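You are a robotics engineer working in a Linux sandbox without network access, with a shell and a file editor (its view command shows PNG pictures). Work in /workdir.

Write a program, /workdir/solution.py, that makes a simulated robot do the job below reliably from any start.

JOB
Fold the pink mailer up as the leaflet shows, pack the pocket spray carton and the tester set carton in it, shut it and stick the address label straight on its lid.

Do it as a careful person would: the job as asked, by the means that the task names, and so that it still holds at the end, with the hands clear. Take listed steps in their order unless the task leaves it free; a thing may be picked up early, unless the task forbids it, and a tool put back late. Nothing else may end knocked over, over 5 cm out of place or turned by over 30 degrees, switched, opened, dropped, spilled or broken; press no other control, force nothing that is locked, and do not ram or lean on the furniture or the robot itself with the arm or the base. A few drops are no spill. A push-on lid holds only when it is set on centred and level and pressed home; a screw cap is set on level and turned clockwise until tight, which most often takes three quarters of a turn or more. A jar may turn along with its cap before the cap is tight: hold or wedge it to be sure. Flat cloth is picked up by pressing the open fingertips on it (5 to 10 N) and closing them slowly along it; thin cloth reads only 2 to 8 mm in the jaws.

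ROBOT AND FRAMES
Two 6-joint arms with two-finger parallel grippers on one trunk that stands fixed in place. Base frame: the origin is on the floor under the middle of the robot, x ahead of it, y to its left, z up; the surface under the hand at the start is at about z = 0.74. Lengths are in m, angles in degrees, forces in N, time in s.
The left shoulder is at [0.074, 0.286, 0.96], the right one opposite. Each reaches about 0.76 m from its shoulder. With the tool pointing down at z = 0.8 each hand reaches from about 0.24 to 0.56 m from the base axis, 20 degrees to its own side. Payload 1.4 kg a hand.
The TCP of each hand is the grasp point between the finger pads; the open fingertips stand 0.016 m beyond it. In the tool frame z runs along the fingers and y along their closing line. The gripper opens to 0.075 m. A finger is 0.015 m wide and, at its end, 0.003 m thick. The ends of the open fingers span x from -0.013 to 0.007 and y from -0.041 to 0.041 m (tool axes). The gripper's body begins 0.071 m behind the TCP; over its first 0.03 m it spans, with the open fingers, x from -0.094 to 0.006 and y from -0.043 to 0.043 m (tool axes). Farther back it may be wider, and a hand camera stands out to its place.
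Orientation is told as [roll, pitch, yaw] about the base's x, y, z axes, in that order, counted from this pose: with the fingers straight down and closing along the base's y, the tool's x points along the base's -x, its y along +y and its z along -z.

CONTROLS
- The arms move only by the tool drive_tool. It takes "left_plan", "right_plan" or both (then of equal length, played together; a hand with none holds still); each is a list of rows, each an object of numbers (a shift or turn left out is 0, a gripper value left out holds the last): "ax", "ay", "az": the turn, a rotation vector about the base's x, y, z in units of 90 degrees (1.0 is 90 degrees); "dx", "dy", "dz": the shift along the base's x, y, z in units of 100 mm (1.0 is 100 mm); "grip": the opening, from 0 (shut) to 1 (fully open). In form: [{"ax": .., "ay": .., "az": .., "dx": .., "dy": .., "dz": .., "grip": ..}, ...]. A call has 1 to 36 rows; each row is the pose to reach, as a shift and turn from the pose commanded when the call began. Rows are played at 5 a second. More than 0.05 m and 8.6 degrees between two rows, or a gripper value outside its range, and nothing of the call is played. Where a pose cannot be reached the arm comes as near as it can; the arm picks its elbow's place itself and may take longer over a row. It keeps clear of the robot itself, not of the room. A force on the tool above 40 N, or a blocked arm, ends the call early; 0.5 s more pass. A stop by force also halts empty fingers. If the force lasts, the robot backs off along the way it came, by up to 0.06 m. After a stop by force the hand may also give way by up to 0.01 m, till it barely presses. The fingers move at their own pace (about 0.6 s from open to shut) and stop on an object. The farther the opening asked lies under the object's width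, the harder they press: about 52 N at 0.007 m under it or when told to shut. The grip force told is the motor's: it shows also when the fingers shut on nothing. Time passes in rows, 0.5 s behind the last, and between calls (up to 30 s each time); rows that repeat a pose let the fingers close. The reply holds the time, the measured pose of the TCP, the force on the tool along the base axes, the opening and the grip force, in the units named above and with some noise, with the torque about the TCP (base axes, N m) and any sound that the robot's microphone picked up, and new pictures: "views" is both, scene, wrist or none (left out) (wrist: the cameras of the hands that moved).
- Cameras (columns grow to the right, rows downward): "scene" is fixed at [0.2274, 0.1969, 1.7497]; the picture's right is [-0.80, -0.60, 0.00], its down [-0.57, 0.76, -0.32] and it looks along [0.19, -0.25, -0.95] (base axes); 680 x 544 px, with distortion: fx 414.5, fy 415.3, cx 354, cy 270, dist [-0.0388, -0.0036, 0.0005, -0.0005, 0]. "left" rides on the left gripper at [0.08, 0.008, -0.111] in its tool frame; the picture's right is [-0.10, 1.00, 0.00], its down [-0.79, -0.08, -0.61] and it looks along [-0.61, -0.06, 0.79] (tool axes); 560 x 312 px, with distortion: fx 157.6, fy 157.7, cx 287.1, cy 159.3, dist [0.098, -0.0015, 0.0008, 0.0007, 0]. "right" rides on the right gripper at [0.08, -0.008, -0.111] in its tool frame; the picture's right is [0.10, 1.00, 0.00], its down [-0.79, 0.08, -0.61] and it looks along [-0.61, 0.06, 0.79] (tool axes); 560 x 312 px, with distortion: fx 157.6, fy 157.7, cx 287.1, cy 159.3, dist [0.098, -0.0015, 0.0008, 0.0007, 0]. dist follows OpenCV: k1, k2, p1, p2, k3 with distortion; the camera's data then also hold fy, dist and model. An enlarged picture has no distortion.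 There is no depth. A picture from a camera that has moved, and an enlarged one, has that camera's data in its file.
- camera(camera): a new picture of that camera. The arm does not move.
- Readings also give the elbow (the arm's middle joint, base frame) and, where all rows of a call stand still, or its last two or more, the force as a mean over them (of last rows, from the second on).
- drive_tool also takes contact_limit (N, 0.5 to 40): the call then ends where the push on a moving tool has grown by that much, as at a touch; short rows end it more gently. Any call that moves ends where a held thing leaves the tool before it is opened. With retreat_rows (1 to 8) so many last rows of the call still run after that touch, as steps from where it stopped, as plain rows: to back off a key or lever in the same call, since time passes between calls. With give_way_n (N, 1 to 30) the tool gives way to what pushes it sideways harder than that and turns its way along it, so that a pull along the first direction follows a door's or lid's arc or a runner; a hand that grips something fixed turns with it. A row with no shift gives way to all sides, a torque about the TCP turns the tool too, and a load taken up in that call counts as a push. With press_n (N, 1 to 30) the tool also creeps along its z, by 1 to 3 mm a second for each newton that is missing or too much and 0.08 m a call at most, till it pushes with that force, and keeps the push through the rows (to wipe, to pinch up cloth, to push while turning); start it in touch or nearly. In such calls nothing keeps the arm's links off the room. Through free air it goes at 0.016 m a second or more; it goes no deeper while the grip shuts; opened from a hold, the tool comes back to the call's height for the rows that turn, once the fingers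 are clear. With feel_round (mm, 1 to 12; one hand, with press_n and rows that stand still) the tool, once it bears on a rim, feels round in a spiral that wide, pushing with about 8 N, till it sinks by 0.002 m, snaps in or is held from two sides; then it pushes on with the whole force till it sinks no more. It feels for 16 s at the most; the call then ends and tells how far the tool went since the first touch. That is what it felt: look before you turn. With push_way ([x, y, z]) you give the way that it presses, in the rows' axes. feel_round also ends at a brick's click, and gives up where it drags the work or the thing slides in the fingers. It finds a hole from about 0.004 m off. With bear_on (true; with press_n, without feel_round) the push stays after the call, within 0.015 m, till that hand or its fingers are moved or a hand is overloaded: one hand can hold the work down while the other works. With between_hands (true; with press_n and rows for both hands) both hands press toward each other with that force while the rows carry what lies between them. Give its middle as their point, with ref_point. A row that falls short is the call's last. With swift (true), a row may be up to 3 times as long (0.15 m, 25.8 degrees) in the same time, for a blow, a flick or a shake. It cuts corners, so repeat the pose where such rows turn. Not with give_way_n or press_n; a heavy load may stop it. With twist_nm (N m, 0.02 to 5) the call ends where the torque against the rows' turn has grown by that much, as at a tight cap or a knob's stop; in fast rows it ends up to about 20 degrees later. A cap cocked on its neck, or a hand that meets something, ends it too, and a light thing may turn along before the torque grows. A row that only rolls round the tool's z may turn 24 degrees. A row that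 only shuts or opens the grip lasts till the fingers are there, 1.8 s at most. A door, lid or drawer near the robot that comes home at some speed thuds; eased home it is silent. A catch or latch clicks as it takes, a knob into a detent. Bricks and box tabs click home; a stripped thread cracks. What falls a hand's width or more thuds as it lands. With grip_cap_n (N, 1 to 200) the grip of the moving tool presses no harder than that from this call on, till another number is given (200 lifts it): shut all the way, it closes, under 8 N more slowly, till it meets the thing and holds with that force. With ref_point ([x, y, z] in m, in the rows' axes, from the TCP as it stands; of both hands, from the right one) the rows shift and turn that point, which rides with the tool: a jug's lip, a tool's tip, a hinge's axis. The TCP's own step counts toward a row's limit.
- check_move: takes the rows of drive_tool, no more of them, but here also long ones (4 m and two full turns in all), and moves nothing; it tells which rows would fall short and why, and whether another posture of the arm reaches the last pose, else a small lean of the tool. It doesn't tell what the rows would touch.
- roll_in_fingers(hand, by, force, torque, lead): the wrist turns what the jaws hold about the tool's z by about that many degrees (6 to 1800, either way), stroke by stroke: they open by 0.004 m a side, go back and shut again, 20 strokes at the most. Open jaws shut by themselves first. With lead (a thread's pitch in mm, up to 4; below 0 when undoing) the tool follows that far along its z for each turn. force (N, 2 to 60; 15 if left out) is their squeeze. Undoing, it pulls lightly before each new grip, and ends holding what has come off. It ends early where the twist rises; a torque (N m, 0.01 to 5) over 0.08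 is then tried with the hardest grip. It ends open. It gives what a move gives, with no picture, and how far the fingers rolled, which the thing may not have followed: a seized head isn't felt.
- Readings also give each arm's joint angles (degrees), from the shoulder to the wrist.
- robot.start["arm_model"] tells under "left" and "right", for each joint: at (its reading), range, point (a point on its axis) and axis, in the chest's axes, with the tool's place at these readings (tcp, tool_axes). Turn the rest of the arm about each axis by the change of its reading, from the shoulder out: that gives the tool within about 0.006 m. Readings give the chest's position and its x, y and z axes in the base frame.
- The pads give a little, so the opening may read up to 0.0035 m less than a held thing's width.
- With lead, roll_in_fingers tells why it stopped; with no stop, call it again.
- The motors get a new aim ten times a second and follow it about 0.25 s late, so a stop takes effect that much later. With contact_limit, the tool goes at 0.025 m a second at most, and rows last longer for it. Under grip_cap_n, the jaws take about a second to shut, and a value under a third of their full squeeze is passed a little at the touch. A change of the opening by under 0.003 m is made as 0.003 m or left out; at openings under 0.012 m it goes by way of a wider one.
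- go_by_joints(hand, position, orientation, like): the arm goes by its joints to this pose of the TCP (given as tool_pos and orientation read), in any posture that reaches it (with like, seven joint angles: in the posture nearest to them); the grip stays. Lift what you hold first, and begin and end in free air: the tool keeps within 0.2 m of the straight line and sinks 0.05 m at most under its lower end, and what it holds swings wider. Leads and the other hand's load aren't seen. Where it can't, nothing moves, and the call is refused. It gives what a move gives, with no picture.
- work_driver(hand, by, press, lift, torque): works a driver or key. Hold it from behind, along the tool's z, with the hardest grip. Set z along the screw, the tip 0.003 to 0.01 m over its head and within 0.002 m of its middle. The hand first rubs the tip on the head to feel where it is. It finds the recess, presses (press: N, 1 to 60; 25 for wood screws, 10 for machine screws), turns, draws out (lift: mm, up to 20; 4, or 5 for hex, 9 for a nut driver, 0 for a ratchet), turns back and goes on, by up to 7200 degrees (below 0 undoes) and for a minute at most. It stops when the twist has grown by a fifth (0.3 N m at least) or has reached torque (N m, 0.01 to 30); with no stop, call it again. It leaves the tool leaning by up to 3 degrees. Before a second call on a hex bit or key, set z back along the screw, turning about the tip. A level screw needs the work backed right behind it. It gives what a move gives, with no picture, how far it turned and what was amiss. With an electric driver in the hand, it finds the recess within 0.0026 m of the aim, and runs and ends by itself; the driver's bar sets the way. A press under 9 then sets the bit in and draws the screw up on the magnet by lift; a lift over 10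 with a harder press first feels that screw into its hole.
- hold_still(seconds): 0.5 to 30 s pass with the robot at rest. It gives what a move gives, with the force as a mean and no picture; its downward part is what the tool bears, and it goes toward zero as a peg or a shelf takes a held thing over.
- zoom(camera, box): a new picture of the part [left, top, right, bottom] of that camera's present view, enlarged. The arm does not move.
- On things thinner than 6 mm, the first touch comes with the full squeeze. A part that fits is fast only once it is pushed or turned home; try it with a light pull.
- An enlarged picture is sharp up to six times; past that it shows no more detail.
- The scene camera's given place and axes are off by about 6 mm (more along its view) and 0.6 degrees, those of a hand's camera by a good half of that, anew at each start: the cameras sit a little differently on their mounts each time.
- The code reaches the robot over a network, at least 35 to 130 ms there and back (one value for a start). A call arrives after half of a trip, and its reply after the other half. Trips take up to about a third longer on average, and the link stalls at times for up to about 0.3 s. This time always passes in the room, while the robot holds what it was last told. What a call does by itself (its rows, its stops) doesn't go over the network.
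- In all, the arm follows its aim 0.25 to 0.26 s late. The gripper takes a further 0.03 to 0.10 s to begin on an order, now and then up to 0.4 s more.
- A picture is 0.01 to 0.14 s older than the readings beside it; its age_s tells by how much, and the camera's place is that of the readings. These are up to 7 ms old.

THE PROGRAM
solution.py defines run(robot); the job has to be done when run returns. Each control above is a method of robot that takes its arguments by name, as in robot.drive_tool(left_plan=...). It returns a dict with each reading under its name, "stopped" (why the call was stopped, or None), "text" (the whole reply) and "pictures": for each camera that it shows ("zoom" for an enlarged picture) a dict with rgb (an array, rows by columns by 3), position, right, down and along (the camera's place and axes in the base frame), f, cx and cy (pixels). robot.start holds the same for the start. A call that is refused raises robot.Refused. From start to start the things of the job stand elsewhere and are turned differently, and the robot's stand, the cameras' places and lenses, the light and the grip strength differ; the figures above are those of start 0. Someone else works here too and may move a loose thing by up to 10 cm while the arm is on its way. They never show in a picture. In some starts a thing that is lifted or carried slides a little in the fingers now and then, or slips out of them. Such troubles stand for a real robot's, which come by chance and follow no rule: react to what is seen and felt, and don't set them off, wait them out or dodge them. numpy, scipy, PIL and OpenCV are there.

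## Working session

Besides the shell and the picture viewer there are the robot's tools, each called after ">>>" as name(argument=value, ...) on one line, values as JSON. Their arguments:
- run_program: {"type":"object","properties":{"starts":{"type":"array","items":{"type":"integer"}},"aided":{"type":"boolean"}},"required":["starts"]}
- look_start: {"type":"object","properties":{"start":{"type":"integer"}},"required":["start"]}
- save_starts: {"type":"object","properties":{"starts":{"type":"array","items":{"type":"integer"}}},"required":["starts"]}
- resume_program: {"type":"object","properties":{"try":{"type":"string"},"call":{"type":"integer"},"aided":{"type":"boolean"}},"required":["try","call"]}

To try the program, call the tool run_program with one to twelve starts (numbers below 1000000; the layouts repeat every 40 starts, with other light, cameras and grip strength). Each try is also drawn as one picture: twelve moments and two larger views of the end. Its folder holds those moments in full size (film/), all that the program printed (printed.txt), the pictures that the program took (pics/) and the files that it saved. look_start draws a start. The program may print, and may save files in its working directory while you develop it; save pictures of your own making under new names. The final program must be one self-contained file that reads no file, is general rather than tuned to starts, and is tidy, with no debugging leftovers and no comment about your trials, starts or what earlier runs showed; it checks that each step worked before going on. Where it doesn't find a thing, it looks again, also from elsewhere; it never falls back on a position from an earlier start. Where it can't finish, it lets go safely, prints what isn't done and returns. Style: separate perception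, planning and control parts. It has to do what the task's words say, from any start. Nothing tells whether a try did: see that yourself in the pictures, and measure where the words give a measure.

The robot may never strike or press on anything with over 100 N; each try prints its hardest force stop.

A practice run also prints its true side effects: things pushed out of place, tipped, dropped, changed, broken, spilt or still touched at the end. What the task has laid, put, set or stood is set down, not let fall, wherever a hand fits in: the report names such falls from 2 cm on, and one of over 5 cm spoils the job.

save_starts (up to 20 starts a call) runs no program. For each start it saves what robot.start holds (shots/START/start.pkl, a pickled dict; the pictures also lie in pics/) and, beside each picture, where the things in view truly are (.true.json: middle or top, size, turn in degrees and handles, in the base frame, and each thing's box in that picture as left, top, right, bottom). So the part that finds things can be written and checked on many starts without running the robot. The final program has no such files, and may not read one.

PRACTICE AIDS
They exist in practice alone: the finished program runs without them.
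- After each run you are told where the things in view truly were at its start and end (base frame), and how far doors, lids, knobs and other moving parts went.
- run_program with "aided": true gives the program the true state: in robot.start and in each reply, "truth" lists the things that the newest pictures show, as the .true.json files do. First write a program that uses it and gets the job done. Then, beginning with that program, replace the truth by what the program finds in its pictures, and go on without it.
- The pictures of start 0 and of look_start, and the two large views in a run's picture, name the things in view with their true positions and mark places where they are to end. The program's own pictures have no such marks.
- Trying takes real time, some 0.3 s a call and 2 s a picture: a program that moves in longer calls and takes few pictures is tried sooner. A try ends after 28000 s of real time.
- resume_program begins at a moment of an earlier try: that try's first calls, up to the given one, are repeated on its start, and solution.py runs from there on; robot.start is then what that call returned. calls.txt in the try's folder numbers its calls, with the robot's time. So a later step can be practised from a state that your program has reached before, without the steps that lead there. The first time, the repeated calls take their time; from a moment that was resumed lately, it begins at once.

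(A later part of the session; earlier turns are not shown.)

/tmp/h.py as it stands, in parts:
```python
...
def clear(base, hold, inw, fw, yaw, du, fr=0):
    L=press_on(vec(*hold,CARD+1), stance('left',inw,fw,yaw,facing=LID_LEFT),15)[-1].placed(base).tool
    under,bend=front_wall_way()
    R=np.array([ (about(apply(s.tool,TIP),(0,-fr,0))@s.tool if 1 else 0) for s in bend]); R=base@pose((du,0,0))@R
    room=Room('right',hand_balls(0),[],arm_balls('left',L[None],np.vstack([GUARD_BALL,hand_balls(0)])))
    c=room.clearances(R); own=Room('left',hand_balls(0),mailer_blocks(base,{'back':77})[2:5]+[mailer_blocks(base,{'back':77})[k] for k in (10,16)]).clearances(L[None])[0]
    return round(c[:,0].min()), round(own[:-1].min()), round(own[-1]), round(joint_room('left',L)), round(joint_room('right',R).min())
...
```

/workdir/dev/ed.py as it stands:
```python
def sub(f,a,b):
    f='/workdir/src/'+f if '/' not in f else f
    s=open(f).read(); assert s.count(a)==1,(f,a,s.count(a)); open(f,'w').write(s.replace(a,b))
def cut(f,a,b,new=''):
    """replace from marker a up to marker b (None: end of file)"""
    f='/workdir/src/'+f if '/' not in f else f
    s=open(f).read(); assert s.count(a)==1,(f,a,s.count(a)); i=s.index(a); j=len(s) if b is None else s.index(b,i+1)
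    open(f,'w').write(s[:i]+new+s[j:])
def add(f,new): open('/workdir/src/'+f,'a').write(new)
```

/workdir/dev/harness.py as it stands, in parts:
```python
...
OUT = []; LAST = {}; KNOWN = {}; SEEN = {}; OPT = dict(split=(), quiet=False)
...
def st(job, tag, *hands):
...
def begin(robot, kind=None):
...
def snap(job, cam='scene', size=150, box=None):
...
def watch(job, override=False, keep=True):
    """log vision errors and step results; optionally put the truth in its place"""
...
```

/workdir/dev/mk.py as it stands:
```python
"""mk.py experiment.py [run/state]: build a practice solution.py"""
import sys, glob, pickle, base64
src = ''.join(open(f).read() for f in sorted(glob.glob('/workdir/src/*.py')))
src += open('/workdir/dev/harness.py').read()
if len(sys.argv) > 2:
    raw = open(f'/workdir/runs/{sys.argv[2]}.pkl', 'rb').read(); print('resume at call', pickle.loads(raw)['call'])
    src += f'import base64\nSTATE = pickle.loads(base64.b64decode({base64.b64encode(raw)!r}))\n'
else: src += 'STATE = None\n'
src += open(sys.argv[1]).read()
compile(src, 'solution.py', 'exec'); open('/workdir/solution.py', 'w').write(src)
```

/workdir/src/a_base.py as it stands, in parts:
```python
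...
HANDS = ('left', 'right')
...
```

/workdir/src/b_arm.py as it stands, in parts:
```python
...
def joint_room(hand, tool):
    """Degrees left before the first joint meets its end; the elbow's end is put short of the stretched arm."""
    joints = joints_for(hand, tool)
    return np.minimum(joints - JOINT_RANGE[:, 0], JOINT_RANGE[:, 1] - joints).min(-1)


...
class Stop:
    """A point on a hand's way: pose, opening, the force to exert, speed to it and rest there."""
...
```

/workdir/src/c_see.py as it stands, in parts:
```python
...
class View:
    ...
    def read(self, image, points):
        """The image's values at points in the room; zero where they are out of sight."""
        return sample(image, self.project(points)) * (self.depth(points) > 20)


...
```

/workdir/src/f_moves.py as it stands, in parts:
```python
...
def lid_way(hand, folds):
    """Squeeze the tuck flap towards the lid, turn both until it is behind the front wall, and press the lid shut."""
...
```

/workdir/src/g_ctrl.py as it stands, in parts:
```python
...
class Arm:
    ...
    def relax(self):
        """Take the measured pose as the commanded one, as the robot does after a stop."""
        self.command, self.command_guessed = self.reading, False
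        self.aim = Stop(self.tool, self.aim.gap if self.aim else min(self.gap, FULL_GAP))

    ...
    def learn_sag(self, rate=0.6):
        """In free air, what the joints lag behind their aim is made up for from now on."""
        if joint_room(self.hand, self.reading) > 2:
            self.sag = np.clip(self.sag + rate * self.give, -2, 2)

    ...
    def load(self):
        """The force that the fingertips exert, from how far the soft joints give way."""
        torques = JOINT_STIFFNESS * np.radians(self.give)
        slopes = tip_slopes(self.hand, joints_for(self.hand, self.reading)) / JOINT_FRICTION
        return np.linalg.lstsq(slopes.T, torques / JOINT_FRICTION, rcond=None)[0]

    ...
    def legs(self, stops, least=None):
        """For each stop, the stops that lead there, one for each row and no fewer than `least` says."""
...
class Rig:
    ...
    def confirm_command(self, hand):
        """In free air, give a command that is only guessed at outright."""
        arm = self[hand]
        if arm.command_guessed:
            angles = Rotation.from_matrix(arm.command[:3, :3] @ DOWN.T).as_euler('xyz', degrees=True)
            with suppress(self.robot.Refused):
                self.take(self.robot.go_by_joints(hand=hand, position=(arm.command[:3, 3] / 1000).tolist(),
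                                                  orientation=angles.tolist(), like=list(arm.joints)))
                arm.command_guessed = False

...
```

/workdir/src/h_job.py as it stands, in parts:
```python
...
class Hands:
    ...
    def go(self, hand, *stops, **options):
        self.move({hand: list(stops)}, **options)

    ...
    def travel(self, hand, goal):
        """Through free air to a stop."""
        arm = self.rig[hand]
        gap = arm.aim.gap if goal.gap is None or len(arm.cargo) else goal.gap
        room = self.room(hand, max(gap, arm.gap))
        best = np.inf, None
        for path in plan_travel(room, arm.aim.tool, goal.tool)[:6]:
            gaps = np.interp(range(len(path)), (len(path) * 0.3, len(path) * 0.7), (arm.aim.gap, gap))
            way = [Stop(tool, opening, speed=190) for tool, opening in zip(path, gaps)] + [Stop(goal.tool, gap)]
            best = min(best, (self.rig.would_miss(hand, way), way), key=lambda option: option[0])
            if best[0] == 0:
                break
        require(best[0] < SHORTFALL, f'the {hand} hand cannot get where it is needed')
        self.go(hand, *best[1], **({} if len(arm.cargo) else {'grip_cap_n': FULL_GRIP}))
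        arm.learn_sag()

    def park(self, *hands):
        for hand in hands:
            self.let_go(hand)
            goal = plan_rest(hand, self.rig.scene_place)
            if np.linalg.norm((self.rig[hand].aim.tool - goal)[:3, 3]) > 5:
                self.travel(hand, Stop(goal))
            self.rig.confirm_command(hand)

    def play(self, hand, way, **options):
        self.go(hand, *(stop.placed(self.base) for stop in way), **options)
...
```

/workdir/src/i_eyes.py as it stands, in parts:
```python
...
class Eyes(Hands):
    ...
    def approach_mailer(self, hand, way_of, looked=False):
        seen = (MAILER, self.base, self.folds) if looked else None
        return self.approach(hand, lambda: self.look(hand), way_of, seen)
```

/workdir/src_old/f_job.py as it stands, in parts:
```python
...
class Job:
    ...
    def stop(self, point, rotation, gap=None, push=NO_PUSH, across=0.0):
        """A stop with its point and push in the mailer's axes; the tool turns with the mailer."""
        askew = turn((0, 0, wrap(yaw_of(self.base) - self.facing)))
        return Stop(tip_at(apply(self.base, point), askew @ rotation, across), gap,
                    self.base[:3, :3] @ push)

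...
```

>>> resume_program(try="160_start21", call=249, aided=true)

```text
start 21: the program ran to its end; ended at 551 s after 47 calls; force stops 1, the hardest at 44 N; side effects: order box front is still touched; picture: runs/161_start21/film.png
truly, at the start (base frame, m): pink mailer middle [0.244, 0.033, 0.741], turned -56.0 degrees; pocket spray carton middle [0.308, 0.349, 0.749], turned 0.0 degrees; pink mailer inside top [0.248, 0.035, 0.742], turned -56.0 degrees; tester set carton middle [0.421, 0.337, 0.748], turned 63.0 degrees; address label middle [0.414, -0.254, 0.815], turned -63.0 degrees; pink mailer right outer wall middle [0.309, -0.064, 0.741], turned to -0.0 degrees (shut 90.0, open 0.0); pink mailer right front ear middle [0.238, -0.099, 0.741], turned to -0.0 degrees (shut 90.0, open 0.0); pink mailer right wall top middle [0.327, -0.09, 0.741], turned to -0.0 degrees (shut 90.0, open 0.0); pink mailer right inner wall middle [0.345, -0.116, 0.741], turned to -0.0 degrees (shut 90.0, open 0.0); pink mailer right back ear middle [0.369, -0.011, 0.741], turned to 0.0 degrees (shut 90.0, open 0.0); pink mailer front wall middle [0.178, -0.012, 0.741], turned to 0.0 degrees (shut 90.0, open 0.0); pink mailer back wall middle [0.311, 0.078, 0.741], turned to -0.0 degrees (shut 90.0, open 0.0); pink mailer left lid wing middle [0.323, 0.204, 0.741], turned to 0.0 degrees (shut 90.0, open 0.0); pink mailer right lid wing middle [0.433, 0.04, 0.741], turned to 0.0 degrees (shut 90.0, open 0.0); pink mailer left back ear middle [0.251, 0.166, 0.741], turned to 0.0 degrees (shut 90.0, open 0.0); pink mailer lid middle [0.377, 0.122, 0.741], turned to -0.0 degrees (shut 90.0, open 0.0)
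truly, at the end (base frame, m): pink mailer middle [0.374, 0.187, 0.741], turned -79.0 degrees; pocket spray carton middle [0.54, 0.345, 0.749], turned -89.0 degrees; pink mailer inside top [0.378, 0.188, 0.742], turned -79.0 degrees; tester set carton middle [0.243, 0.359, 0.748], turned -59.0 degrees; address label middle [0.414, -0.254, 0.815], turned -63.0 degrees; pink mailer right front ear middle [0.357, 0.081, 0.769], turned to 39.6 degrees (shut 90.0, open 0.0); pink mailer right outer wall middle [0.396, 0.073, 0.741], turned to 0.0 degrees (shut 90.0, open 0.0); pink mailer left front ear middle [0.303, 0.282, 0.769], turned to -0.6 degrees (shut 90.0, open 0.0); pink mailer front wall middle [0.324, 0.178, 0.77], turned to 90.0 degrees (shut 90.0, open 0.0); pink mailer right back ear middle [0.454, 0.094, 0.767], turned to -1.2 degrees (shut 90.0, open 0.0); pink mailer right wall top middle [0.403, 0.042, 0.741], turned to 0.1 degrees (shut 90.0, open 0.0); pink mailer left outer wall middle [0.352, 0.302, 0.741], turned to 0.2 degrees (shut 90.0, open 0.0); pink mailer right inner wall middle [0.409, 0.011, 0.741], turned to 0.0 degrees (shut 90.0, open 0.0); pink mailer right lid wing middle [0.473, 0.106, 0.846], turned to -1.2 degrees (shut 90.0, open 0.0); pink mailer back wall middle [0.434, 0.199, 0.769], turned to 71.6 degrees (shut 90.0, open 0.0); pink mailer left wall top middle [0.346, 0.333, 0.742], turned to -0.0 degrees (shut 90.0, open 0.0)
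truly, parts that move: pink mailer right outer wall turns from 90 (shut) to 0 (open) degrees: -0 at the start, -0.1 to 1.1 on the way, 0 at the end; pink mailer right front ear turns from 90 (shut) to 0 (open) degrees: -0 at the start, -10.2 to 80.8 on the way, 39.6 at the end; pink mailer right wall top turns from 90 (shut) to 0 (open) degrees: -0 at the start, -0 to 0.4 on the way, 0.1 at the end; pink mailer right inner wall turns from 90 (shut) to 0 (open) degrees: -0 at the start, -0 to -0 on the way, 0 at the end; pink mailer right back ear turns from 90 (shut) to 0 (open) degrees: 0 at the start, -1.8 to 0.5 on the way, -1.2 at the end; pink mailer front wall turns from 90 (shut) to 0 (open) degrees: 0 at the start, 0 to 141.1 on the way, 90 at the end; pink mailer back wall turns from 90 (shut) to 0 (open) degrees: -0 at the start, -0.1 to 136.5 on the way, 71.6 at the end; pink mailer left lid wing turns from 90 (shut) to 0 (open) degrees: 0 at the start, 0 to 0.6 on the way, 0.5 at the end
1: r[111 -70 30] lag[9 -18 -4] F[5 -3 3] g0 l[-46 -53 37] lag[0 -1 2] F[0 -1 -4] g2 box[0 -1 0]y0 F=90 fe+=2
2: r[108 -49 31] lag[12 -8 -4] F[5 -2 2] g0 l[-46 -53 37] lag[0 -2 2] F[0 -1 -4] g2 box[0 -1 0]y0 fe+=32
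3: r[112 -27 31] lag[8 -21 -5] F[5 -3 2] g0 l[-46 -53 37] lag[0 -2 2] F[0 -1 -4] g2 box[0 -1 0]y0 fe+=54
4: r[109 -13 33] lag[9 -25 -8] F[4 -4 2] g0 l[-46 -53 37] lag[0 -2 2] F[0 -1 -4] g2 box[0 -1 0]y0 fe+=63
5: r[103 -6 33] lag[10 -23 -8] F[4 -4 2] g0 l[-46 -53 37] lag[0 -2 2] F[0 -1 -4] g2 box[0 -1 0]y0 fe+=71
6: r[95 -2 33] lag[11 -21 -9] F[5 -4 1] g0 l[-46 -53 37] lag[0 -2 2] F[0 -1 -4] g2 box[0 -1 0]y0 fe+=81
7: r[86 3 33] lag[12 -21 -10] F[5 -4 1] g0 l[-46 -53 37] lag[0 -2 2] F[0 -1 -4] g2 box[0 -1 0]y0 fe+=40
8: r[76 3 32] lag[14 -19 -10] F[5 -4 0] g0 l[-46 -53 37] lag[0 -2 2] F[0 -1 -4] g2 box[0 -1 0]y0 
[35.6, 52.6, 0.0, 102.7, -26.8, 45.2, 51.4] [-1.2  0.6  0.1  3.7 -1.6 -2.9] [-0.  -1.9 -0.9  2.  -0.5 -2. ]
```

View /workdir/runs/161_start21/snaps.png

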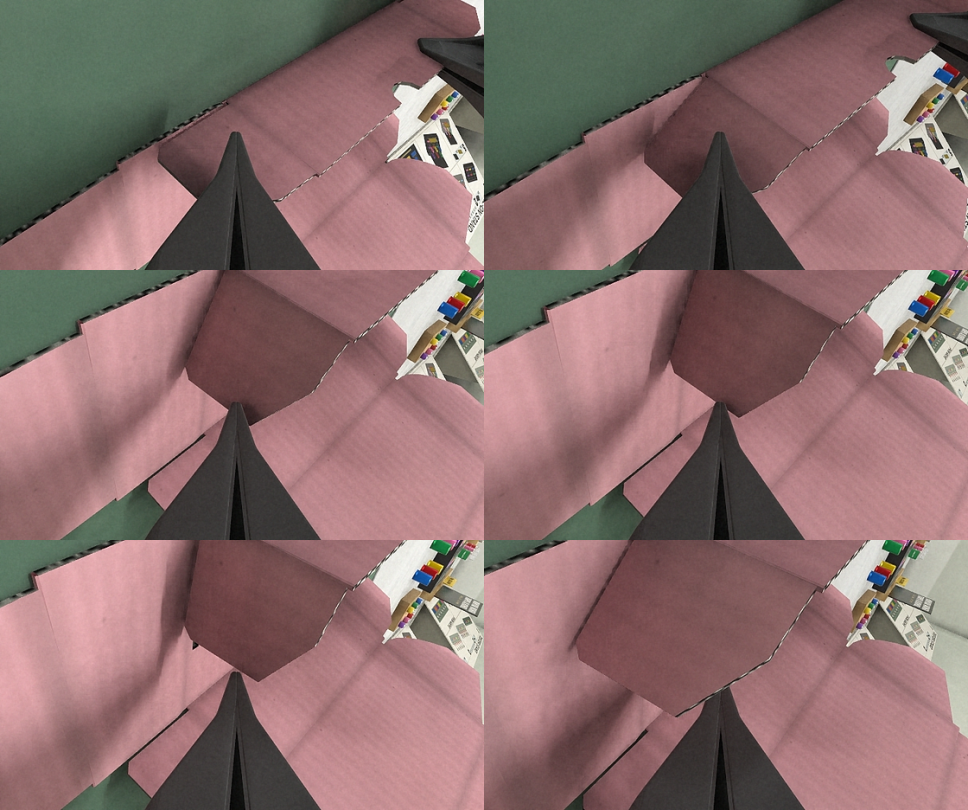

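```bash
cd /workdir && python - <<'E'
import pickle,glob,numpy as np
np.set_printoptions(precision=1,suppress=True)
for s in range(20,26):
  for k in (3,10,17):
    try: d=pickle.load(open(f'runs/160_start{s}/s{k}.pkl','rb'))
    except Exception as e: continue
    print(s,k,*[d['arms'][h]['sag'] for h in ('left','right')])
E
sed -n 72,84p runs/160_start21/calls.txt
cat > dev/x2.py <<'E'
def run(robot):
    job = begin(robot); watch(job); OPT['stop'] = True
    for h in HANDS:
        a = job.rig[h]; job.park(h)
        print(h, 'give+sag', a.give + a.sag, (a.command - a.reading)[:3, 3])
        a.command_guessed = True; job.rig.confirm_command(h)
        print(h, 'give+sag', a.give + a.sag, (a.command - a.reading)[:3, 3])
E
python dev/mk.py dev/x2.py 160_start21/s3
```

```text
20 3 [-0.1 -0.6  0.3 -0.  -0.1 -0.2] [-0.  -0.6  0.4 -0.2  0.  -0.1]
20 10 [-0.1  0.3 -0.4  0.4  0.1 -0.4] [-0.1 -0.  -0.3  0.1  0.  -0.1]
20 17 [ 0.1 -0.  -0.2  0.1 -0.2  0.1] [-0.1  0.1 -0.3  0.1 -0.1  0. ]
21 3 [-0.4 -0.4 -0.7  1.6  1.   0.3] [-0.6  0.4 -2.   2.  -1.4 -1.6]
22 3 [-0.  -0.  -0.1  0.  -0.  -0.2] [-0.2 -0.2 -0.2  0.1 -0.  -0.1]
22 10 [ 0.1  0.4 -0.4  0.1 -0.1 -0.2] [-0.   0.3 -0.7  0.4 -0.1  0.1]
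22 17 [-0.1 -0.  -0.6  0.4  0.2  0.3] [-0.  -0.1 -0.4  0.  -0.1  0.4]
23 3 [-0.1 -0.1 -0.3  0.2 -0.2 -0.2] [ 0.1 -0.3  0.2 -0.1 -0.1  0.1]
23 10 [ 0.2  0.2 -0.3  0.2 -0.   0.1] [-0.1 -0.1 -0.7  0.5 -0.1  0. ]
23 17 [ 0.1  0.3 -0.1 -0.1 -0.1 -0. ] [-0.1  0.1 -0.3  0.1 -0.  -0. ]
24 3 [-0.6 -0.1 -0.6  1.9  0.1  0.1] [ 0.5 -0.9 -0.9 -0.6  0.3  1.1]
24 10 [ 0.3 -0.6  0.1  1.1 -1.   0.6] [ 0.5 -0.5 -0.9 -0.9  0.1  1.4]
24 17 [ 0.  -0.4  0.3  1.   0.4  1. ] [ 0.2 -0.4 -1.2 -0.5  1.1  1.3]
25 3 [-0.1 -0.2  0.   0.2  0.   0.1] [-0.1 -0.2 -0.1  0.1 -0.1 -0.1]
25 10 [ 0.   0.4 -0.6  0.5 -0.1  0.1] [-0.   0.  -0.2  0.   0.1  0.1]
25 17 [ 0.2  0.5 -0.6  0.3 -0.4  0.3] [-0.   0.2 -0.6  0.4  0.   0.1]
72 124.2 s check_move
73 127.7 s drive_tool
74 128.0 s check_move
75 131.8 s drive_tool
76 135.1 s drive_tool
77 143.2 s drive_tool
78 145.0 s drive_tool
79 146.2 s drive_tool
80 146.5 s check_move
81 149.3 s drive_tool
82 149.7 s check_move
83 155.7 s drive_tool
84 155.7 s camera
resume at call 163
```

>>> resume_program(try="160_start21", call=163)

```text
start 21: the program ran to its end; ended at 310 s after 4 calls; force stops 1, the hardest at 44 N; side effects: none; picture: runs/162_start21/film.png
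truly, at the start (base frame, m): pink mailer middle [0.244, 0.033, 0.741], turned -56.0 degrees; pocket spray carton middle [0.308, 0.349, 0.749], turned 0.0 degrees; pink mailer inside top [0.248, 0.035, 0.742], turned -56.0 degrees; tester set carton middle [0.421, 0.337, 0.748], turned 63.0 degrees; address label middle [0.414, -0.254, 0.815], turned -63.0 degrees; pink mailer right outer wall middle [0.309, -0.064, 0.741], turned to -0.0 degrees (shut 90.0, open 0.0); pink mailer right front ear middle [0.238, -0.099, 0.741], turned to -0.0 degrees (shut 90.0, open 0.0); pink mailer right wall top middle [0.327, -0.09, 0.741], turned to -0.0 degrees (shut 90.0, open 0.0); pink mailer right inner wall middle [0.345, -0.116, 0.741], turned to -0.0 degrees (shut 90.0, open 0.0); pink mailer right back ear middle [0.369, -0.011, 0.741], turned to 0.0 degrees (shut 90.0, open 0.0); pink mailer front wall middle [0.178, -0.012, 0.741], turned to 0.0 degrees (shut 90.0, open 0.0); pink mailer back wall middle [0.311, 0.078, 0.741], turned to -0.0 degrees (shut 90.0, open 0.0); pink mailer left lid wing middle [0.323, 0.204, 0.741], turned to 0.0 degrees (shut 90.0, open 0.0); pink mailer right lid wing middle [0.433, 0.04, 0.741], turned to 0.0 degrees (shut 90.0, open 0.0); pink mailer left back ear middle [0.251, 0.166, 0.741], turned to 0.0 degrees (shut 90.0, open 0.0); pink mailer lid middle [0.377, 0.122, 0.741], turned to -0.0 degrees (shut 90.0, open 0.0)
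truly, at the end (base frame, m): pink mailer middle [0.408, 0.062, 0.741], turned 15.0 degrees; pocket spray carton middle [0.54, 0.345, 0.749], turned -89.0 degrees; pink mailer inside top [0.407, 0.066, 0.743], turned 15.0 degrees; tester set carton middle [0.243, 0.359, 0.748], turned -59.0 degrees; address label middle [0.414, -0.254, 0.815], turned -63.0 degrees; pink mailer tuck flap middle [0.348, 0.29, 0.741], turned to 0.5 degrees (shut 90.0, open 0.0); label feeder middle [0.453, -0.234, 0.777], turned -63.0 degrees; pink mailer lid middle [0.368, 0.217, 0.741], turned to 0.0 degrees (shut 90.0, open 0.0); pink mailer left lid wing middle [0.272, 0.192, 0.741], turned to 0.6 degrees (shut 90.0, open 0.0); pink mailer right lid wing middle [0.463, 0.242, 0.742], turned to 0.7 degrees (shut 90.0, open 0.0); pink mailer back wall middle [0.388, 0.14, 0.741], turned to -0.0 degrees (shut 90.0, open 0.0); pink mailer left back ear middle [0.285, 0.112, 0.741], turned to 0.4 degrees (shut 90.0, open 0.0)
truly, parts that move: pink mailer right outer wall turns from 90 (shut) to 0 (open) degrees: -0 at the start, -0.1 to 0.1 on the way, 0.1 at the end; pink mailer right front ear turns from 90 (shut) to 0 (open) degrees: -0 at the start, -0.1 to 0.3 on the way, 0.2 at the end; pink mailer right wall top turns from 90 (shut) to 0 (open) degrees: -0 at the start, -0 to 0.4 on the way, 0.1 at the end; pink mailer right inner wall turns from 90 (shut) to 0 (open) degrees: -0 at the start, -0 to -0 on the way, 0 at the end; pink mailer right back ear turns from 90 (shut) to 0 (open) degrees: 0 at the start, 0 to 0.5 on the way, 0.5 at the end; pink mailer front wall turns from 90 (shut) to 0 (open) degrees: 0 at the start, 0 to 0.2 on the way, 0 at the end; pink mailer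 back wall turns from 90 (shut) to 0 (open) degrees: -0 at the start, -0.1 to -0 on the way, -0 at the end; pink mailer left lid wing turns from 90 (shut) to 0 (open) degrees: 0 at the start, 0 to 0.6 on the way, 0.6 at the end
left give+sag [-0.5 -0.3 -0.8  1.7  1.   0.2] [-2.5 -3.3  5.3]
left give+sag [-0.2 -0.2 -0.3  0.3  0.2  0.1] [-0.   0.2  2.2]
right give+sag [-0.9  1.4 -3.4  3.8 -1.9 -2.1] [-8.3 -8.3  8.1]
right give+sag [-0.1  0.3 -0.2  0.2 -0.3 -0.3] [-0.8 -1.2 -0.2]
```

```bash
cd /workdir && cat > /tmp/e.py <<'E'
exec(open('/workdir/dev/ed.py').read())
sub('g_ctrl.py', """        \"\"\"Take the measured pose as the commanded one, as the robot does after a stop.\"\"\"
        self.command, self.command_guessed = self.reading, False
""", """        \"\"\"Take the measured pose as the commanded one, as the robot roughly does after a stop.\"\"\"
        self.command, self.command_guessed = self.reading, self.aim is not None
""")
sub('g_ctrl.py', """        \"\"\"In free air, give a command that is only guessed at outright.\"\"\"
        arm = self[hand]
        if arm.command_guessed:
""", """        \"\"\"In free air, give the command outright if it is only guessed at or the joints belie it.\"\"\"
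        arm = self[hand]
        if (arm.command_guessed or abs(arm.give + arm.sag).max() > 1.5) and joint_room(hand, arm.command) > 5:
""")
sub('h_job.py', """        arm.learn_sag()
""", """        self.rig.confirm_command(hand)
        arm.learn_sag()
""")
sub('h_job.py', """                self.travel(hand, Stop(goal))
            self.rig.confirm_command(hand)
""", """                self.travel(hand, Stop(goal))
""")
E
python /tmp/e.py; sed -n 499,512p runs/160_start20/calls.txt; sed -n 544,556p runs/160_start25/calls.txt; grep -h "held thing" runs/1[2-4]*/log.txt | grep shut_lid | cut -c1-120
cat > dev/x2.py <<'E'
def run(robot):
    job = begin(robot); watch(job); OPT['stop'] = True
    hand = 'left'; a = job.rig[hand]
    way = job.approach_mailer(hand, lambda: lid_way(hand, job.folds))
    print(np.cumsum([len(l) for l in a.legs(way)]), [round(s.gap) for s in way])
    for k, s in enumerate(way[:-3]):
        job.go(hand, s, grip_cap_n=10)
        if k > 5: st(job, f'{k} {" ".join(o[:12] for o in OUT)}', hand); OUT.clear()
        if k in (9, 11, 12, 13, 14, 15): snap(job, hand, box=(180, 70, 400, 210))
E
python dev/mk.py dev/x2.py 160_start20/s21
```

```text
499 1003.3 s check_move
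500 1005.4 s drive_tool
501 1005.4 s camera
502 1006.0 s camera
503 1006.5 s check_move
504 1014.3 s drive_tool
505 1014.4 s camera
506 1023.4 s drive_tool
507 1031.5 s drive_tool
508 1039.5 s drive_tool
509 1039.9 s check_move
510 1045.2 s drive_tool
511 1045.3 s camera
512 1047.9 s camera
544 1176.3 s check_move
545 1178.6 s drive_tool
546 1178.7 s camera
547 1179.6 s camera
548 1180.0 s check_move
549 1186.6 s drive_tool
550 1186.8 s camera
551 1195.4 s drive_tool
552 1197.8 s drive_tool
553 1206.2 s drive_tool
554 1213.0 s drive_tool
555 1213.4 s check_move
556 1218.8 s drive_tool
shut_lid l l<-1,-1,0> !!STOP@473(stopped in row 3 (left hand): the held thing left the tool; the comman) m<-2,0,-0 L90/9
shut_lid l l<-2,-2,0 w+107/98> !!STOP@504(stopped in row 10 (left hand): the held thing left the tool; the comma) m<-4,-
shut_lid l l<-2,-3,-0> !!STOP@459(stopped in row 10 (left hand): the held thing left the tool; the comma) m<-3,-2,1 L91/
shut_lid l m<-2,1,-0 T50/50> l<-0,-2,-0 w-110/102 w+111/99> !!STOP@541(stopped in row 10 (left hand): the held thing lef
shut_lid r r<5,-2,-0> !!STOP@502(stopped in row 36 (right hand): the held thing left the tool; the comm) m<4,-2,0 L91/91
shut_lid l l<-1,-1,-1> !!STOP@563(stopped in row 12 (left hand): the held thing left the tool; the comma) m<-2,-1,-0 L90
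shut_lid l l<-1,-2,0 w+111/100> !!STOP@529(stopped in row 7 (left hand): the held thing left the tool; the comman) m<-4,
shut_lid l l<-3,-3,-0 w+114/102> !!STOP@503(stopped in row 36 (left hand): the held thing left the tool; the comma) m<-4
shut_lid l l<-3,1,-0> !!STOP@475(stopped in row 36 (left hand): the held thing left the tool; the comma) m<-4,1,-0 L90/9
shut_lid l l<-1,-2,1> !!STOP@560(stopped in row 36 (left hand): the held thing left the tool; the comma) m<-1,-2,1 L90/9
shut_lid l l<-2,-2,0> !!STOP@475(stopped in row 9 (left hand): the held thing left the tool; the comman) m<-3,-1,-0 L91/
shut_lid l l<-1,-2,-1> !!STOP@534(stopped in row 1 (left hand): the held thing left the tool; the comman) m<-1,0,0 L90/9
shut_lid l l<0,-5,0> !!STOP@476(stopped in row 36 (left hand): the held thing left the tool; the comma) m<-1,-3,1 L91/92
shut_lid l l<-2,-1,-0> !!STOP@545(stopped in row 8 (left hand): the held thing left the tool; the comman) m<-3,-1,0 L91/
shut_lid l l<-1,-2,-0> !!STOP@511(stopped in row 11 (left hand): the held thing left the tool; the comma) m<-1,-2,-1 L90
resume at call 498
```

>>> resume_program(try="160_start20", call=498, aided=true)

```text
start 20: the program ran to its end; ended at 1044 s after 55 calls; force stops 0; side effects: order box lid is still touched; picture: runs/163_start20/film.png
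truly, at the start (base frame, m): pink mailer middle [0.364, -0.098, 0.741], turned -79.0 degrees; pocket spray carton middle [0.269, 0.249, 0.749], turned -125.0 degrees; pink mailer inside top [0.368, -0.098, 0.742], turned -79.0 degrees; tester set carton middle [0.389, 0.21, 0.748], turned -13.0 degrees; address label middle [0.468, -0.338, 0.815], turned -81.0 degrees; pink mailer right front ear middle [0.306, -0.218, 0.741], turned to -0.0 degrees (shut 90.0, open 0.0); pink mailer front wall middle [0.285, -0.113, 0.741], turned to 0.0 degrees (shut 90.0, open 0.0); pink mailer right outer wall middle [0.385, -0.213, 0.741], turned to -0.0 degrees (shut 90.0, open 0.0); pink mailer right wall top middle [0.391, -0.244, 0.741], turned to -0.0 degrees (shut 90.0, open 0.0); pink mailer right inner wall middle [0.397, -0.275, 0.741], turned to -0.0 degrees (shut 90.0, open 0.0); pink mailer left front ear middle [0.267, -0.008, 0.741], turned to -0.0 degrees (shut 90.0, open 0.0); pink mailer right back ear middle [0.461, -0.189, 0.741], turned to 0.0 degrees (shut 90.0, open 0.0); pink mailer back wall middle [0.443, -0.084, 0.741], turned to -0.0 degrees (shut 90.0, open 0.0); pink mailer left outer wall middle [0.342, 0.016, 0.741], turned to -0.0 degrees (shut 90.0, open 0.0); pink mailer left wall top middle [0.337, 0.048, 0.741], turned to -0.0 degrees (shut 90.0, open 0.0); pink mailer left back ear middle [0.422, 0.021, 0.741], turned to 0.0 degrees (shut 90.0, open 0.0)
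truly, at the end (base frame, m): pink mailer middle [0.387, -0.002, 0.741], turned -91.0 degrees; address label middle [0.468, -0.338, 0.815], turned -81.0 degrees; pink mailer lid middle [0.387, -0.002, 0.798], turned to 91.5 degrees (shut 90.0, open 0.0); pink mailer tuck flap middle [0.338, -0.001, 0.769], turned to 88.1 degrees (shut 90.0, open 0.0); pink mailer front wall middle [0.335, -0.001, 0.77], turned to 89.2 degrees (shut 90.0, open 0.0); pink mailer left lid wing middle [0.389, 0.073, 0.776], turned to 97.8 degrees (shut 90.0, open 0.0); pink mailer left wall top middle [0.389, 0.083, 0.8], turned to 94.5 degrees (shut 90.0, open 0.0); pink mailer left front ear middle [0.359, 0.083, 0.769], turned to 89.4 degrees (shut 90.0, open 0.0); pink mailer left inner wall middle [0.388, 0.08, 0.771], turned to 84.7 degrees (shut 90.0, open 0.0); pink mailer back wall middle [0.438, -0.003, 0.771], turned to 91.1 degrees (shut 90.0, open 0.0); pink mailer left outer wall middle [0.389, 0.086, 0.771], turned to 89.6 degrees (shut 90.0, open 0.0); pink mailer right lid wing middle [0.386, -0.075, 0.776], turned to 100.5 degrees (shut 90.0, open 0.0); pink mailer right wall top middle [0.385, -0.086, 0.8], turned to 92.5 degrees (shut 90.0, open 0.0); pink mailer right inner wall middle [0.385, -0.083, 0.771], turned to 86.7 degrees (shut 90.0, open 0.0); pink mailer right outer wall middle [0.385, -0.089, 0.771], turned to 89.5 degrees (shut 90.0, open 0.0); label feeder middle [0.51, -0.331, 0.777], turned -81.0 degrees
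truly, parts that move: pink mailer right front ear turns from 90 (shut) to 0 (open) degrees: -0 at the start, -8.8 to 139.9 on the way, 89.4 at the end; pink mailer front wall turns from 90 (shut) to 0 (open) degrees: 0 at the start, 0 to 140.4 on the way, 89.2 at the end; pink mailer right outer wall turns from 90 (shut) to 0 (open) degrees: -0 at the start, -0 to 90.4 on the way, 89.5 at the end; pink mailer right wall top turns from 90 (shut) to 0 (open) degrees: -0 at the start, -0 to 93.1 on the way, 92.5 at the end; pink mailer right inner wall turns from 90 (shut) to 0 (open) degrees: -0 at the start, -0 to 110.4 on the way, 86.7 at the end; pink mailer left front ear turns from 90 (shut) to 0 (open) degrees: -0 at the start, -8.8 to 135.5 on the way, 89.4 at the end; pink mailer right back ear turns from 90 (shut) to 0 (open) degrees: 0 at the start, -5.1 to 150.2 on the way, 89.4 at the end; pink mailer back wall turns from 90 (shut) to 0 (open) degrees: -0 at the start, -0.2 to 138.5 on the way, 91.1 at the end
[  4   7  15  20  23  27  32  38  40  43  46  48  50  52  54  56  58 100 104 108] [68, 68, 65, 64, 58, 52, 44, 36, 36, 36, 36, 36, 37, 42, 58, 68, 70, 70, 70, 70]
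6 l<-4,-1,0>: l[-5 12 127] lag[2 -1 4] F[0 1 -3] g45 box[4 1 0]y-0 B=91 L=16 T=113
7 : l[-3 10 126] lag[0 2 -4] F[0 0 -5] g37 box[4 3 0]y-1 L=22 T=115
8 : l[-2 1 120] lag[-1 3 -4] F[-1 -1 -5] g36 box[4 3 0]y-1 L=30
9 : l[-3 -11 106] lag[0 6 1] F[-1 -1 -4] g36 box[4 3 0]y-1 L=44
10 !!STOP@527(s: l[-4 -17 89] lag[1 5 8] F[-2 -2 0] g36 box[4 7 0]y-1 L=59 T=112
11 : l[-3 -22 77] lag[0 5 9] F[-3 -3 1] g36 box[4 7 0]y-1 L=69
12 : l[-2 -22 70] lag[-1 2 4] F[-2 -2 0] g36 box[5 10 0]y-0 L=74 T=110
13 : l[-2 -23 71] lag[-1 -4 3] F[-3 -3 -1] g42 box[4 7 0]y-0 F=88 T=100
14 : l[-3 -31 68] lag[0 -6 3] F[-2 -2 -1] g58 box[3 -10 0]y-1 
15 : l[-2 -30 68] lag[-1 -13 -4] F[-2 -4 -3] g68 box[2 -13 2]y-0t2 
16 : l[-3 -40 52] lag[0 -5 1] F[-2 -2 -3] g71 box[0 -18 0]y-0 F=89 L=92 T=88
```

View /workdir/runs/163_start20/snaps.png

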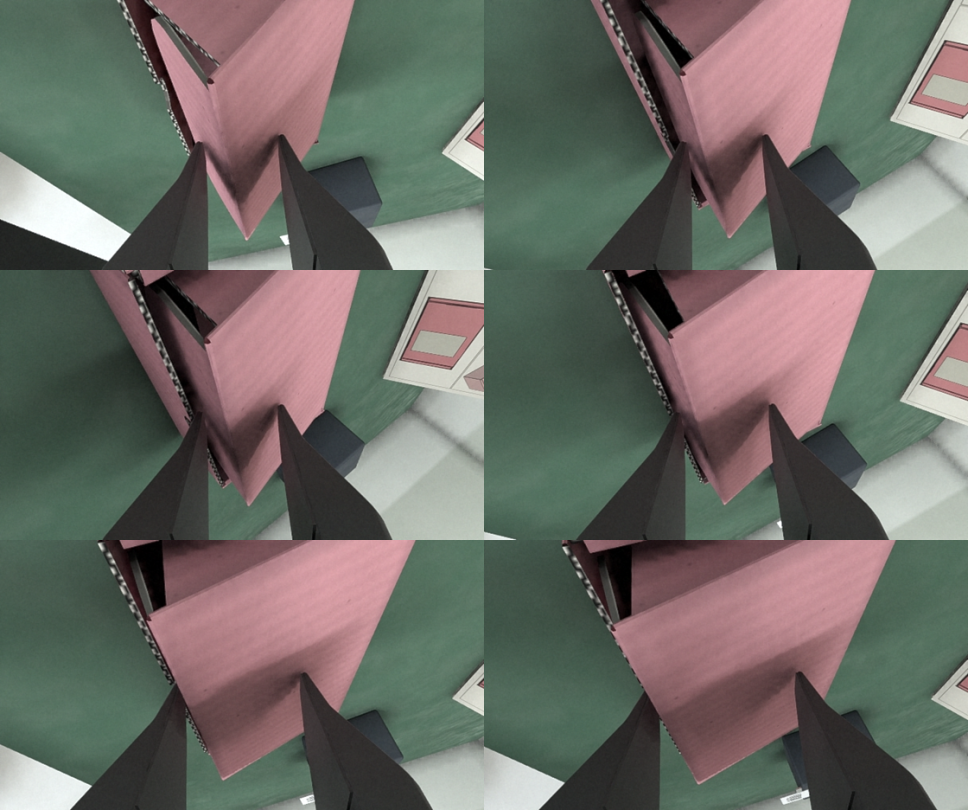

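```bash
cd /workdir && for s in 22 23 24; do grep shut_lid runs/160_start$s/log.txt | cut -c1-200; done
cat > dev/x2.py <<'E'
def run(robot):
    job = begin(robot); watch(job); OPT['stop'] = True
    hand = 'left'; a = job.rig[hand]
    way = job.approach_mailer(hand, lambda: lid_way(hand, job.folds))
    for k, s in enumerate(way[:14]):
        job.rig.heard = ''
        job.go(hand, s, grip_cap_n=10)
        if 'held thing' in job.rig.heard: print([l for l in job.rig.heard.split('\n') if 'held' in l])
        if k > 2: st(job, f'{k} {re.findall("left_grip_force: (.*)", job.rig.heard)}', hand); OUT.clear()
        if k in (5, 6, 7, 9, 10, 11): snap(job, hand, box=(180, 70, 400, 210))
E
python dev/mk.py dev/x2.py 160_start25/s21
```

```text
shut_lid l l<-3,-3,0> MOVED l<-3,-3,0> !!STOP@546(stopped in row 11 (left hand): the held thing left the tool; the comma) m<-4,-2,-0 L91/92 w-90/102 w+90/101> L=92 T=88
shut_lid l l<-2,-3,0 w+114/102> m<-4,-2,0 L90/92 w-90/99 w+90/102> B=91 L=92 T=88
shut_lid l l<-0,-2,-0 w+112/98> !!STOP@506(stopped in row 6 (left hand): the held thing left the tool; the comman) m<-2,-1,1 L91/92 w-90/101> L=92 T=88
resume at call 543
```

>>> resume_program(try="160_start25", call=543, aided=true)

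```text
start 25: the program ran to its end; ended at 1216 s after 52 calls; force stops 0; side effects: order box lid is still touched; order box front is still touched; picture: runs/164_start25/film.png
truly, at the start (base frame, m): pink mailer middle [0.483, -0.034, 0.741], turned 9.0 degrees; pocket spray carton middle [0.401, 0.292, 0.749], turned 49.0 degrees; pink mailer inside top [0.482, -0.03, 0.742], turned 9.0 degrees; tester set carton middle [0.622, 0.24, 0.748], turned 25.0 degrees; address label middle [0.377, -0.313, 0.815], turned -82.0 degrees; pink mailer left inner wall middle [0.305, -0.062, 0.741], turned to -0.0 degrees (shut 90.0, open 0.0); pink mailer left wall top middle [0.336, -0.057, 0.741], turned to -0.0 degrees (shut 90.0, open 0.0); pink mailer left outer wall middle [0.368, -0.052, 0.741], turned to -0.0 degrees (shut 90.0, open 0.0); pink mailer left front ear middle [0.39, -0.128, 0.741], turned to -0.0 degrees (shut 90.0, open 0.0); pink mailer left lid wing middle [0.361, 0.109, 0.741], turned to 0.0 degrees (shut 90.0, open 0.0); pink mailer tuck flap middle [0.447, 0.199, 0.741], turned to -0.0 degrees (shut 90.0, open 0.0); pink mailer left back ear middle [0.366, 0.028, 0.741], turned to 0.0 degrees (shut 90.0, open 0.0); pink mailer lid middle [0.458, 0.124, 0.741], turned to -0.0 degrees (shut 90.0, open 0.0); pink mailer front wall middle [0.495, -0.113, 0.741], turned to 0.0 degrees (shut 90.0, open 0.0); pink mailer back wall middle [0.471, 0.046, 0.741], turned to -0.0 degrees (shut 90.0, open 0.0); label feeder middle [0.419, -0.307, 0.777], turned -82.0 degrees
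truly, at the end (base frame, m): pink mailer middle [0.41, -0.001, 0.741], turned -91.0 degrees; address label middle [0.377, -0.313, 0.815], turned -82.0 degrees; pink mailer tuck flap middle [0.362, 0.0, 0.797], turned to 100.1 degrees (shut 90.0, open 0.0); pink mailer lid middle [0.412, -0.001, 0.811], turned to 75.7 degrees (shut 90.0, open 0.0); pink mailer front wall middle [0.358, 0.0, 0.77], turned to 88.4 degrees (shut 90.0, open 0.0); pink mailer left lid wing middle [0.408, 0.072, 0.791], turned to 102.1 degrees (shut 90.0, open 0.0); pink mailer left wall top middle [0.412, 0.084, 0.8], turned to 84.9 degrees (shut 90.0, open 0.0); pink mailer left front ear middle [0.382, 0.084, 0.77], turned to 89.4 degrees (shut 90.0, open 0.0); pink mailer left inner wall middle [0.411, 0.081, 0.772], turned to 94.4 degrees (shut 90.0, open 0.0); pink mailer right lid wing middle [0.405, -0.075, 0.791], turned to 98.2 degrees (shut 90.0, open 0.0); pink mailer left outer wall middle [0.412, 0.087, 0.771], turned to 89.5 degrees (shut 90.0, open 0.0); pink mailer back wall middle [0.461, -0.002, 0.771], turned to 90.8 degrees (shut 90.0, open 0.0); pink mailer right wall top middle [0.408, -0.085, 0.8], turned to 93.1 degrees (shut 90.0, open 0.0); pink mailer right front ear middle [0.379, -0.084, 0.77], turned to 89.4 degrees (shut 90.0, open 0.0); pink mailer right inner wall middle [0.408, -0.082, 0.771], turned to 86.2 degrees (shut 90.0, open 0.0); pink mailer right outer wall middle [0.408, -0.088, 0.771], turned to 89.5 degrees (shut 90.0, open 0.0)
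truly, parts that move: pink mailer left inner wall turns from 90 (shut) to 0 (open) degrees: -0 at the start, -0 to 108.4 on the way, 94.4 at the end; pink mailer left wall top turns from 90 (shut) to 0 (open) degrees: -0 at the start, -0 to 99.7 on the way, 84.9 at the end; pink mailer left outer wall turns from 90 (shut) to 0 (open) degrees: -0 at the start, -0 to 90.1 on the way, 89.5 at the end; pink mailer left front ear turns from 90 (shut) to 0 (open) degrees: -0 at the start, -13.4 to 138.3 on the way, 89.4 at the end; pink mailer left lid wing turns from 90 (shut) to 0 (open) degrees: 0 at the start, -1.5 to 172 on the way, 102.1 at the end; pink mailer tuck flap turns from 90 (shut) to 0 (open) degrees: -0 at the start, -1.9 to 114.8 on the way, 100.1 at the end; pink mailer left back ear turns from 90 (shut) to 0 (open) degrees: 0 at the start, -5 to 147.4 on the way, 89.5 at the end; pink mailer lid turns from 90 (shut) to 0 (open) degrees: -0 at the start, -13.5 to 75.7 on the way, 75.7 at the end
3 ['0.1']: l[-4 20 162] lag[1 0 1] F[0 -1 -2] g63 box[1 1 0]y1 B=91 L=16 T=66
4 ['0.4']: l[-5 16 152] lag[2 -1 4] F[0 0 -3] g57 box[1 1 0]y1 T=78
5 ['0.6']: l[-5 13 136] lag[2 0 5] F[0 1 -2] g54 box[1 1 0]y1 L=19 T=96
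6 ['0.4']: l[-6 12 126] lag[3 0 5] F[0 1 -3] g43 box[2 0 0]y1 L=17 T=113
['stopped in row 6 (left hand): the held thing left the tool; the commanded pose is now the measured onetime_s: 1205.7']
7 ['1.4', '1.5']: l[-4 5 123] lag[1 8 -1] F[1 2 -4] g36 box[2 0 0]y1 L=26
8 ['2.7']: l[-2 -5 115] lag[-1 9 1] F[0 0 -3] g36 box[2 0 0]y1 L=35 T=115
9 ['1.8']: l[-4 -13 104] lag[1 8 3] F[0 0 -3] g36 box[2 0 0]y1 L=46
10 ['2.5']: l[-4 -18 88] lag[1 6 9] F[-2 -1 0] g36 box[2 5 0]y-0 L=61 T=113
11 ['2.8']: l[-4 -22 76] lag[1 5 10] F[-2 -2 2] g36 box[2 6 0]y-0 L=70
12 ['0.0']: l[-3 -21 71] lag[0 1 4] F[-1 -1 0] g36 box[1 9 0]y-0 L=75 T=111
13 ['0.0']: l[-3 -24 71] lag[0 -2 3] F[-1 -2 -1] g43 box[2 7 0]y-0 T=100
```

View /workdir/runs/164_start25/snaps.png

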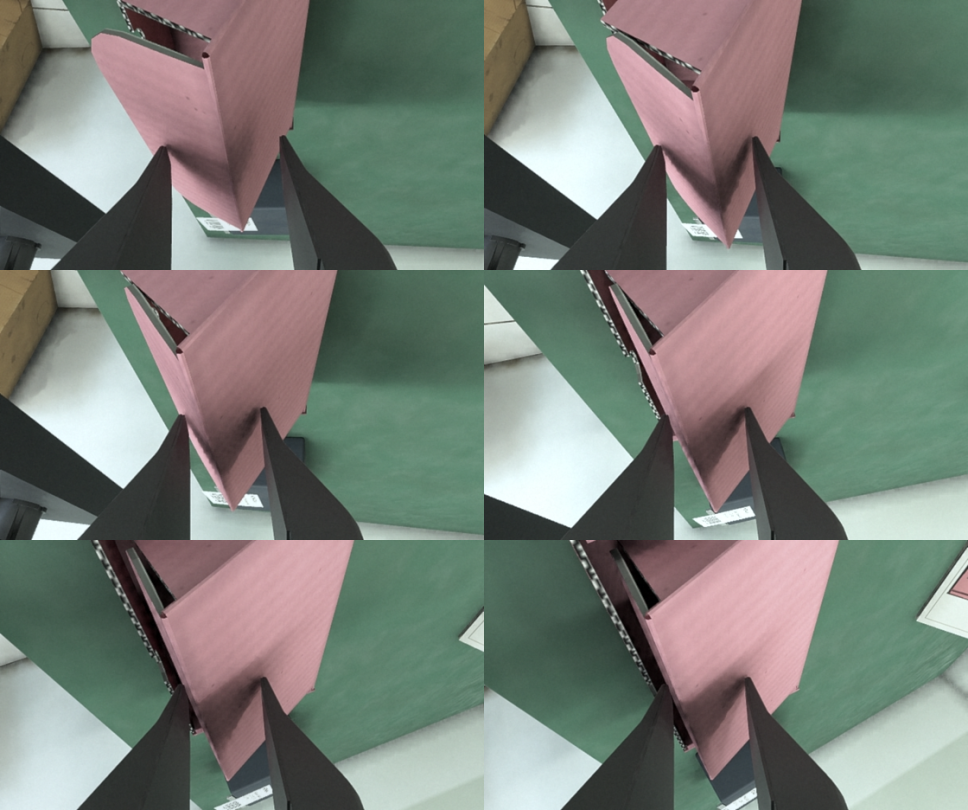

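```bash
cd /workdir && cat > dev/x2.py <<'E'
def run(robot):
    job = begin(robot); watch(job); OPT['stop'] = True
    hand = 'left'; a = job.rig[hand]; a.relax()
    st(job, 'after stop', hand); print(robot.start['left_grip_force'])
    snap(job, hand, box=(180, 70, 400, 210))
E
python dev/mk.py dev/x2.py 160_start25/s21; sed -n '/^def touch/,/^def /p;/^def stance/,/^def /p;/^class Hinge/,/^def /p;/^def anchor_way/,/^def /p;/^def tuck_way/,/^def /p' src/f_moves.py
```

```text
resume at call 543
class Hinge:
    """A place on a crease, from which points are named by radius and angle."""

    def __init__(self, name, station=0.0, folds=UPRIGHT):
        panel = PANELS[name]
        frame = panel_frames(np.eye(4), folds)[panel.parent]
        self.origin = apply(frame, panel.pivot + abs(panel.axis) * station)
        self.up = frame[:3, 2]
        self.out = frame[:3, :3] @ np.cross(UP, panel.axis)

    def ray(self, angle):
        return self.out * cosd(angle) + self.up * sind(angle)

    def at(self, radius, angle, behind=0.0):
        """The point on the flap when folded to `angle`, or so far off its outer face."""
        return self.origin + radius * self.ray(angle) + behind * self.ray(angle - 90)

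    def press(self, radius, angle, rotation, moment=0.0, behind=4.0, **more):
        """Shut fingertips that push the flap to `angle` against its crease's moment (N mm)."""
        return touch(self.at(radius, angle, behind), rotation,
                     push=self.ray(angle + 90) * moment / radius, **{'speed': 70, **more})


def stance(hand, inward=0.0, forward=0.0, yaw=0.0, facing=LID_AWAY):
def stance(hand, inward=0.0, forward=0.0, yaw=0.0, facing=LID_AWAY):
    """A lean of the tool in the axes of a mailer that faces a given way."""
    return turn((0, 0, -facing)) @ lean(hand, inward, forward, yaw)


def touch(point, rotation, gap=0.0, across=0.0, **more):
def touch(point, rotation, gap=0.0, across=0.0, **more):
    return Stop(tip_at(point, rotation, across), gap, **more)


def press_on(point, rotation, force):
def anchor_way(hand):
    """Keep the tray from sliding while the other hand bends the tuck flap."""
    above, *down = rim_way(hand, -28, 9)
    return [above.moved(UP * 20), above, *down]


def tuck_way(hand):
def tuck_way(hand):
    """Turn the pinched tuck flap about its crease, then let go of it."""
    held = pinch_way(hand, 'tuck', UPRIGHT)[-1]

    def flap(angle):
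        lid = -max(0, angle - 50) / 2
        return panel_frames(np.eye(4), {'back': 90, 'lid': lid, 'tuck': angle})['tuck']

    def turned(angle, **more):
        return held.placed(flap(angle) @ inverse(flap(0))).but(**{'push': vec(0, 1.5, -1), 'rest': 0, **more})

    free = turned(50, gap=36, push=(0, 0, 0), rest=0.6)
    return [*map(turned, range(0, 81, 10)), turned(88, rest=6), turned(70), turned(50), free,
            free.moved(free.tool[:3, 2] * -60)]


def lid_way(hand, folds):
```

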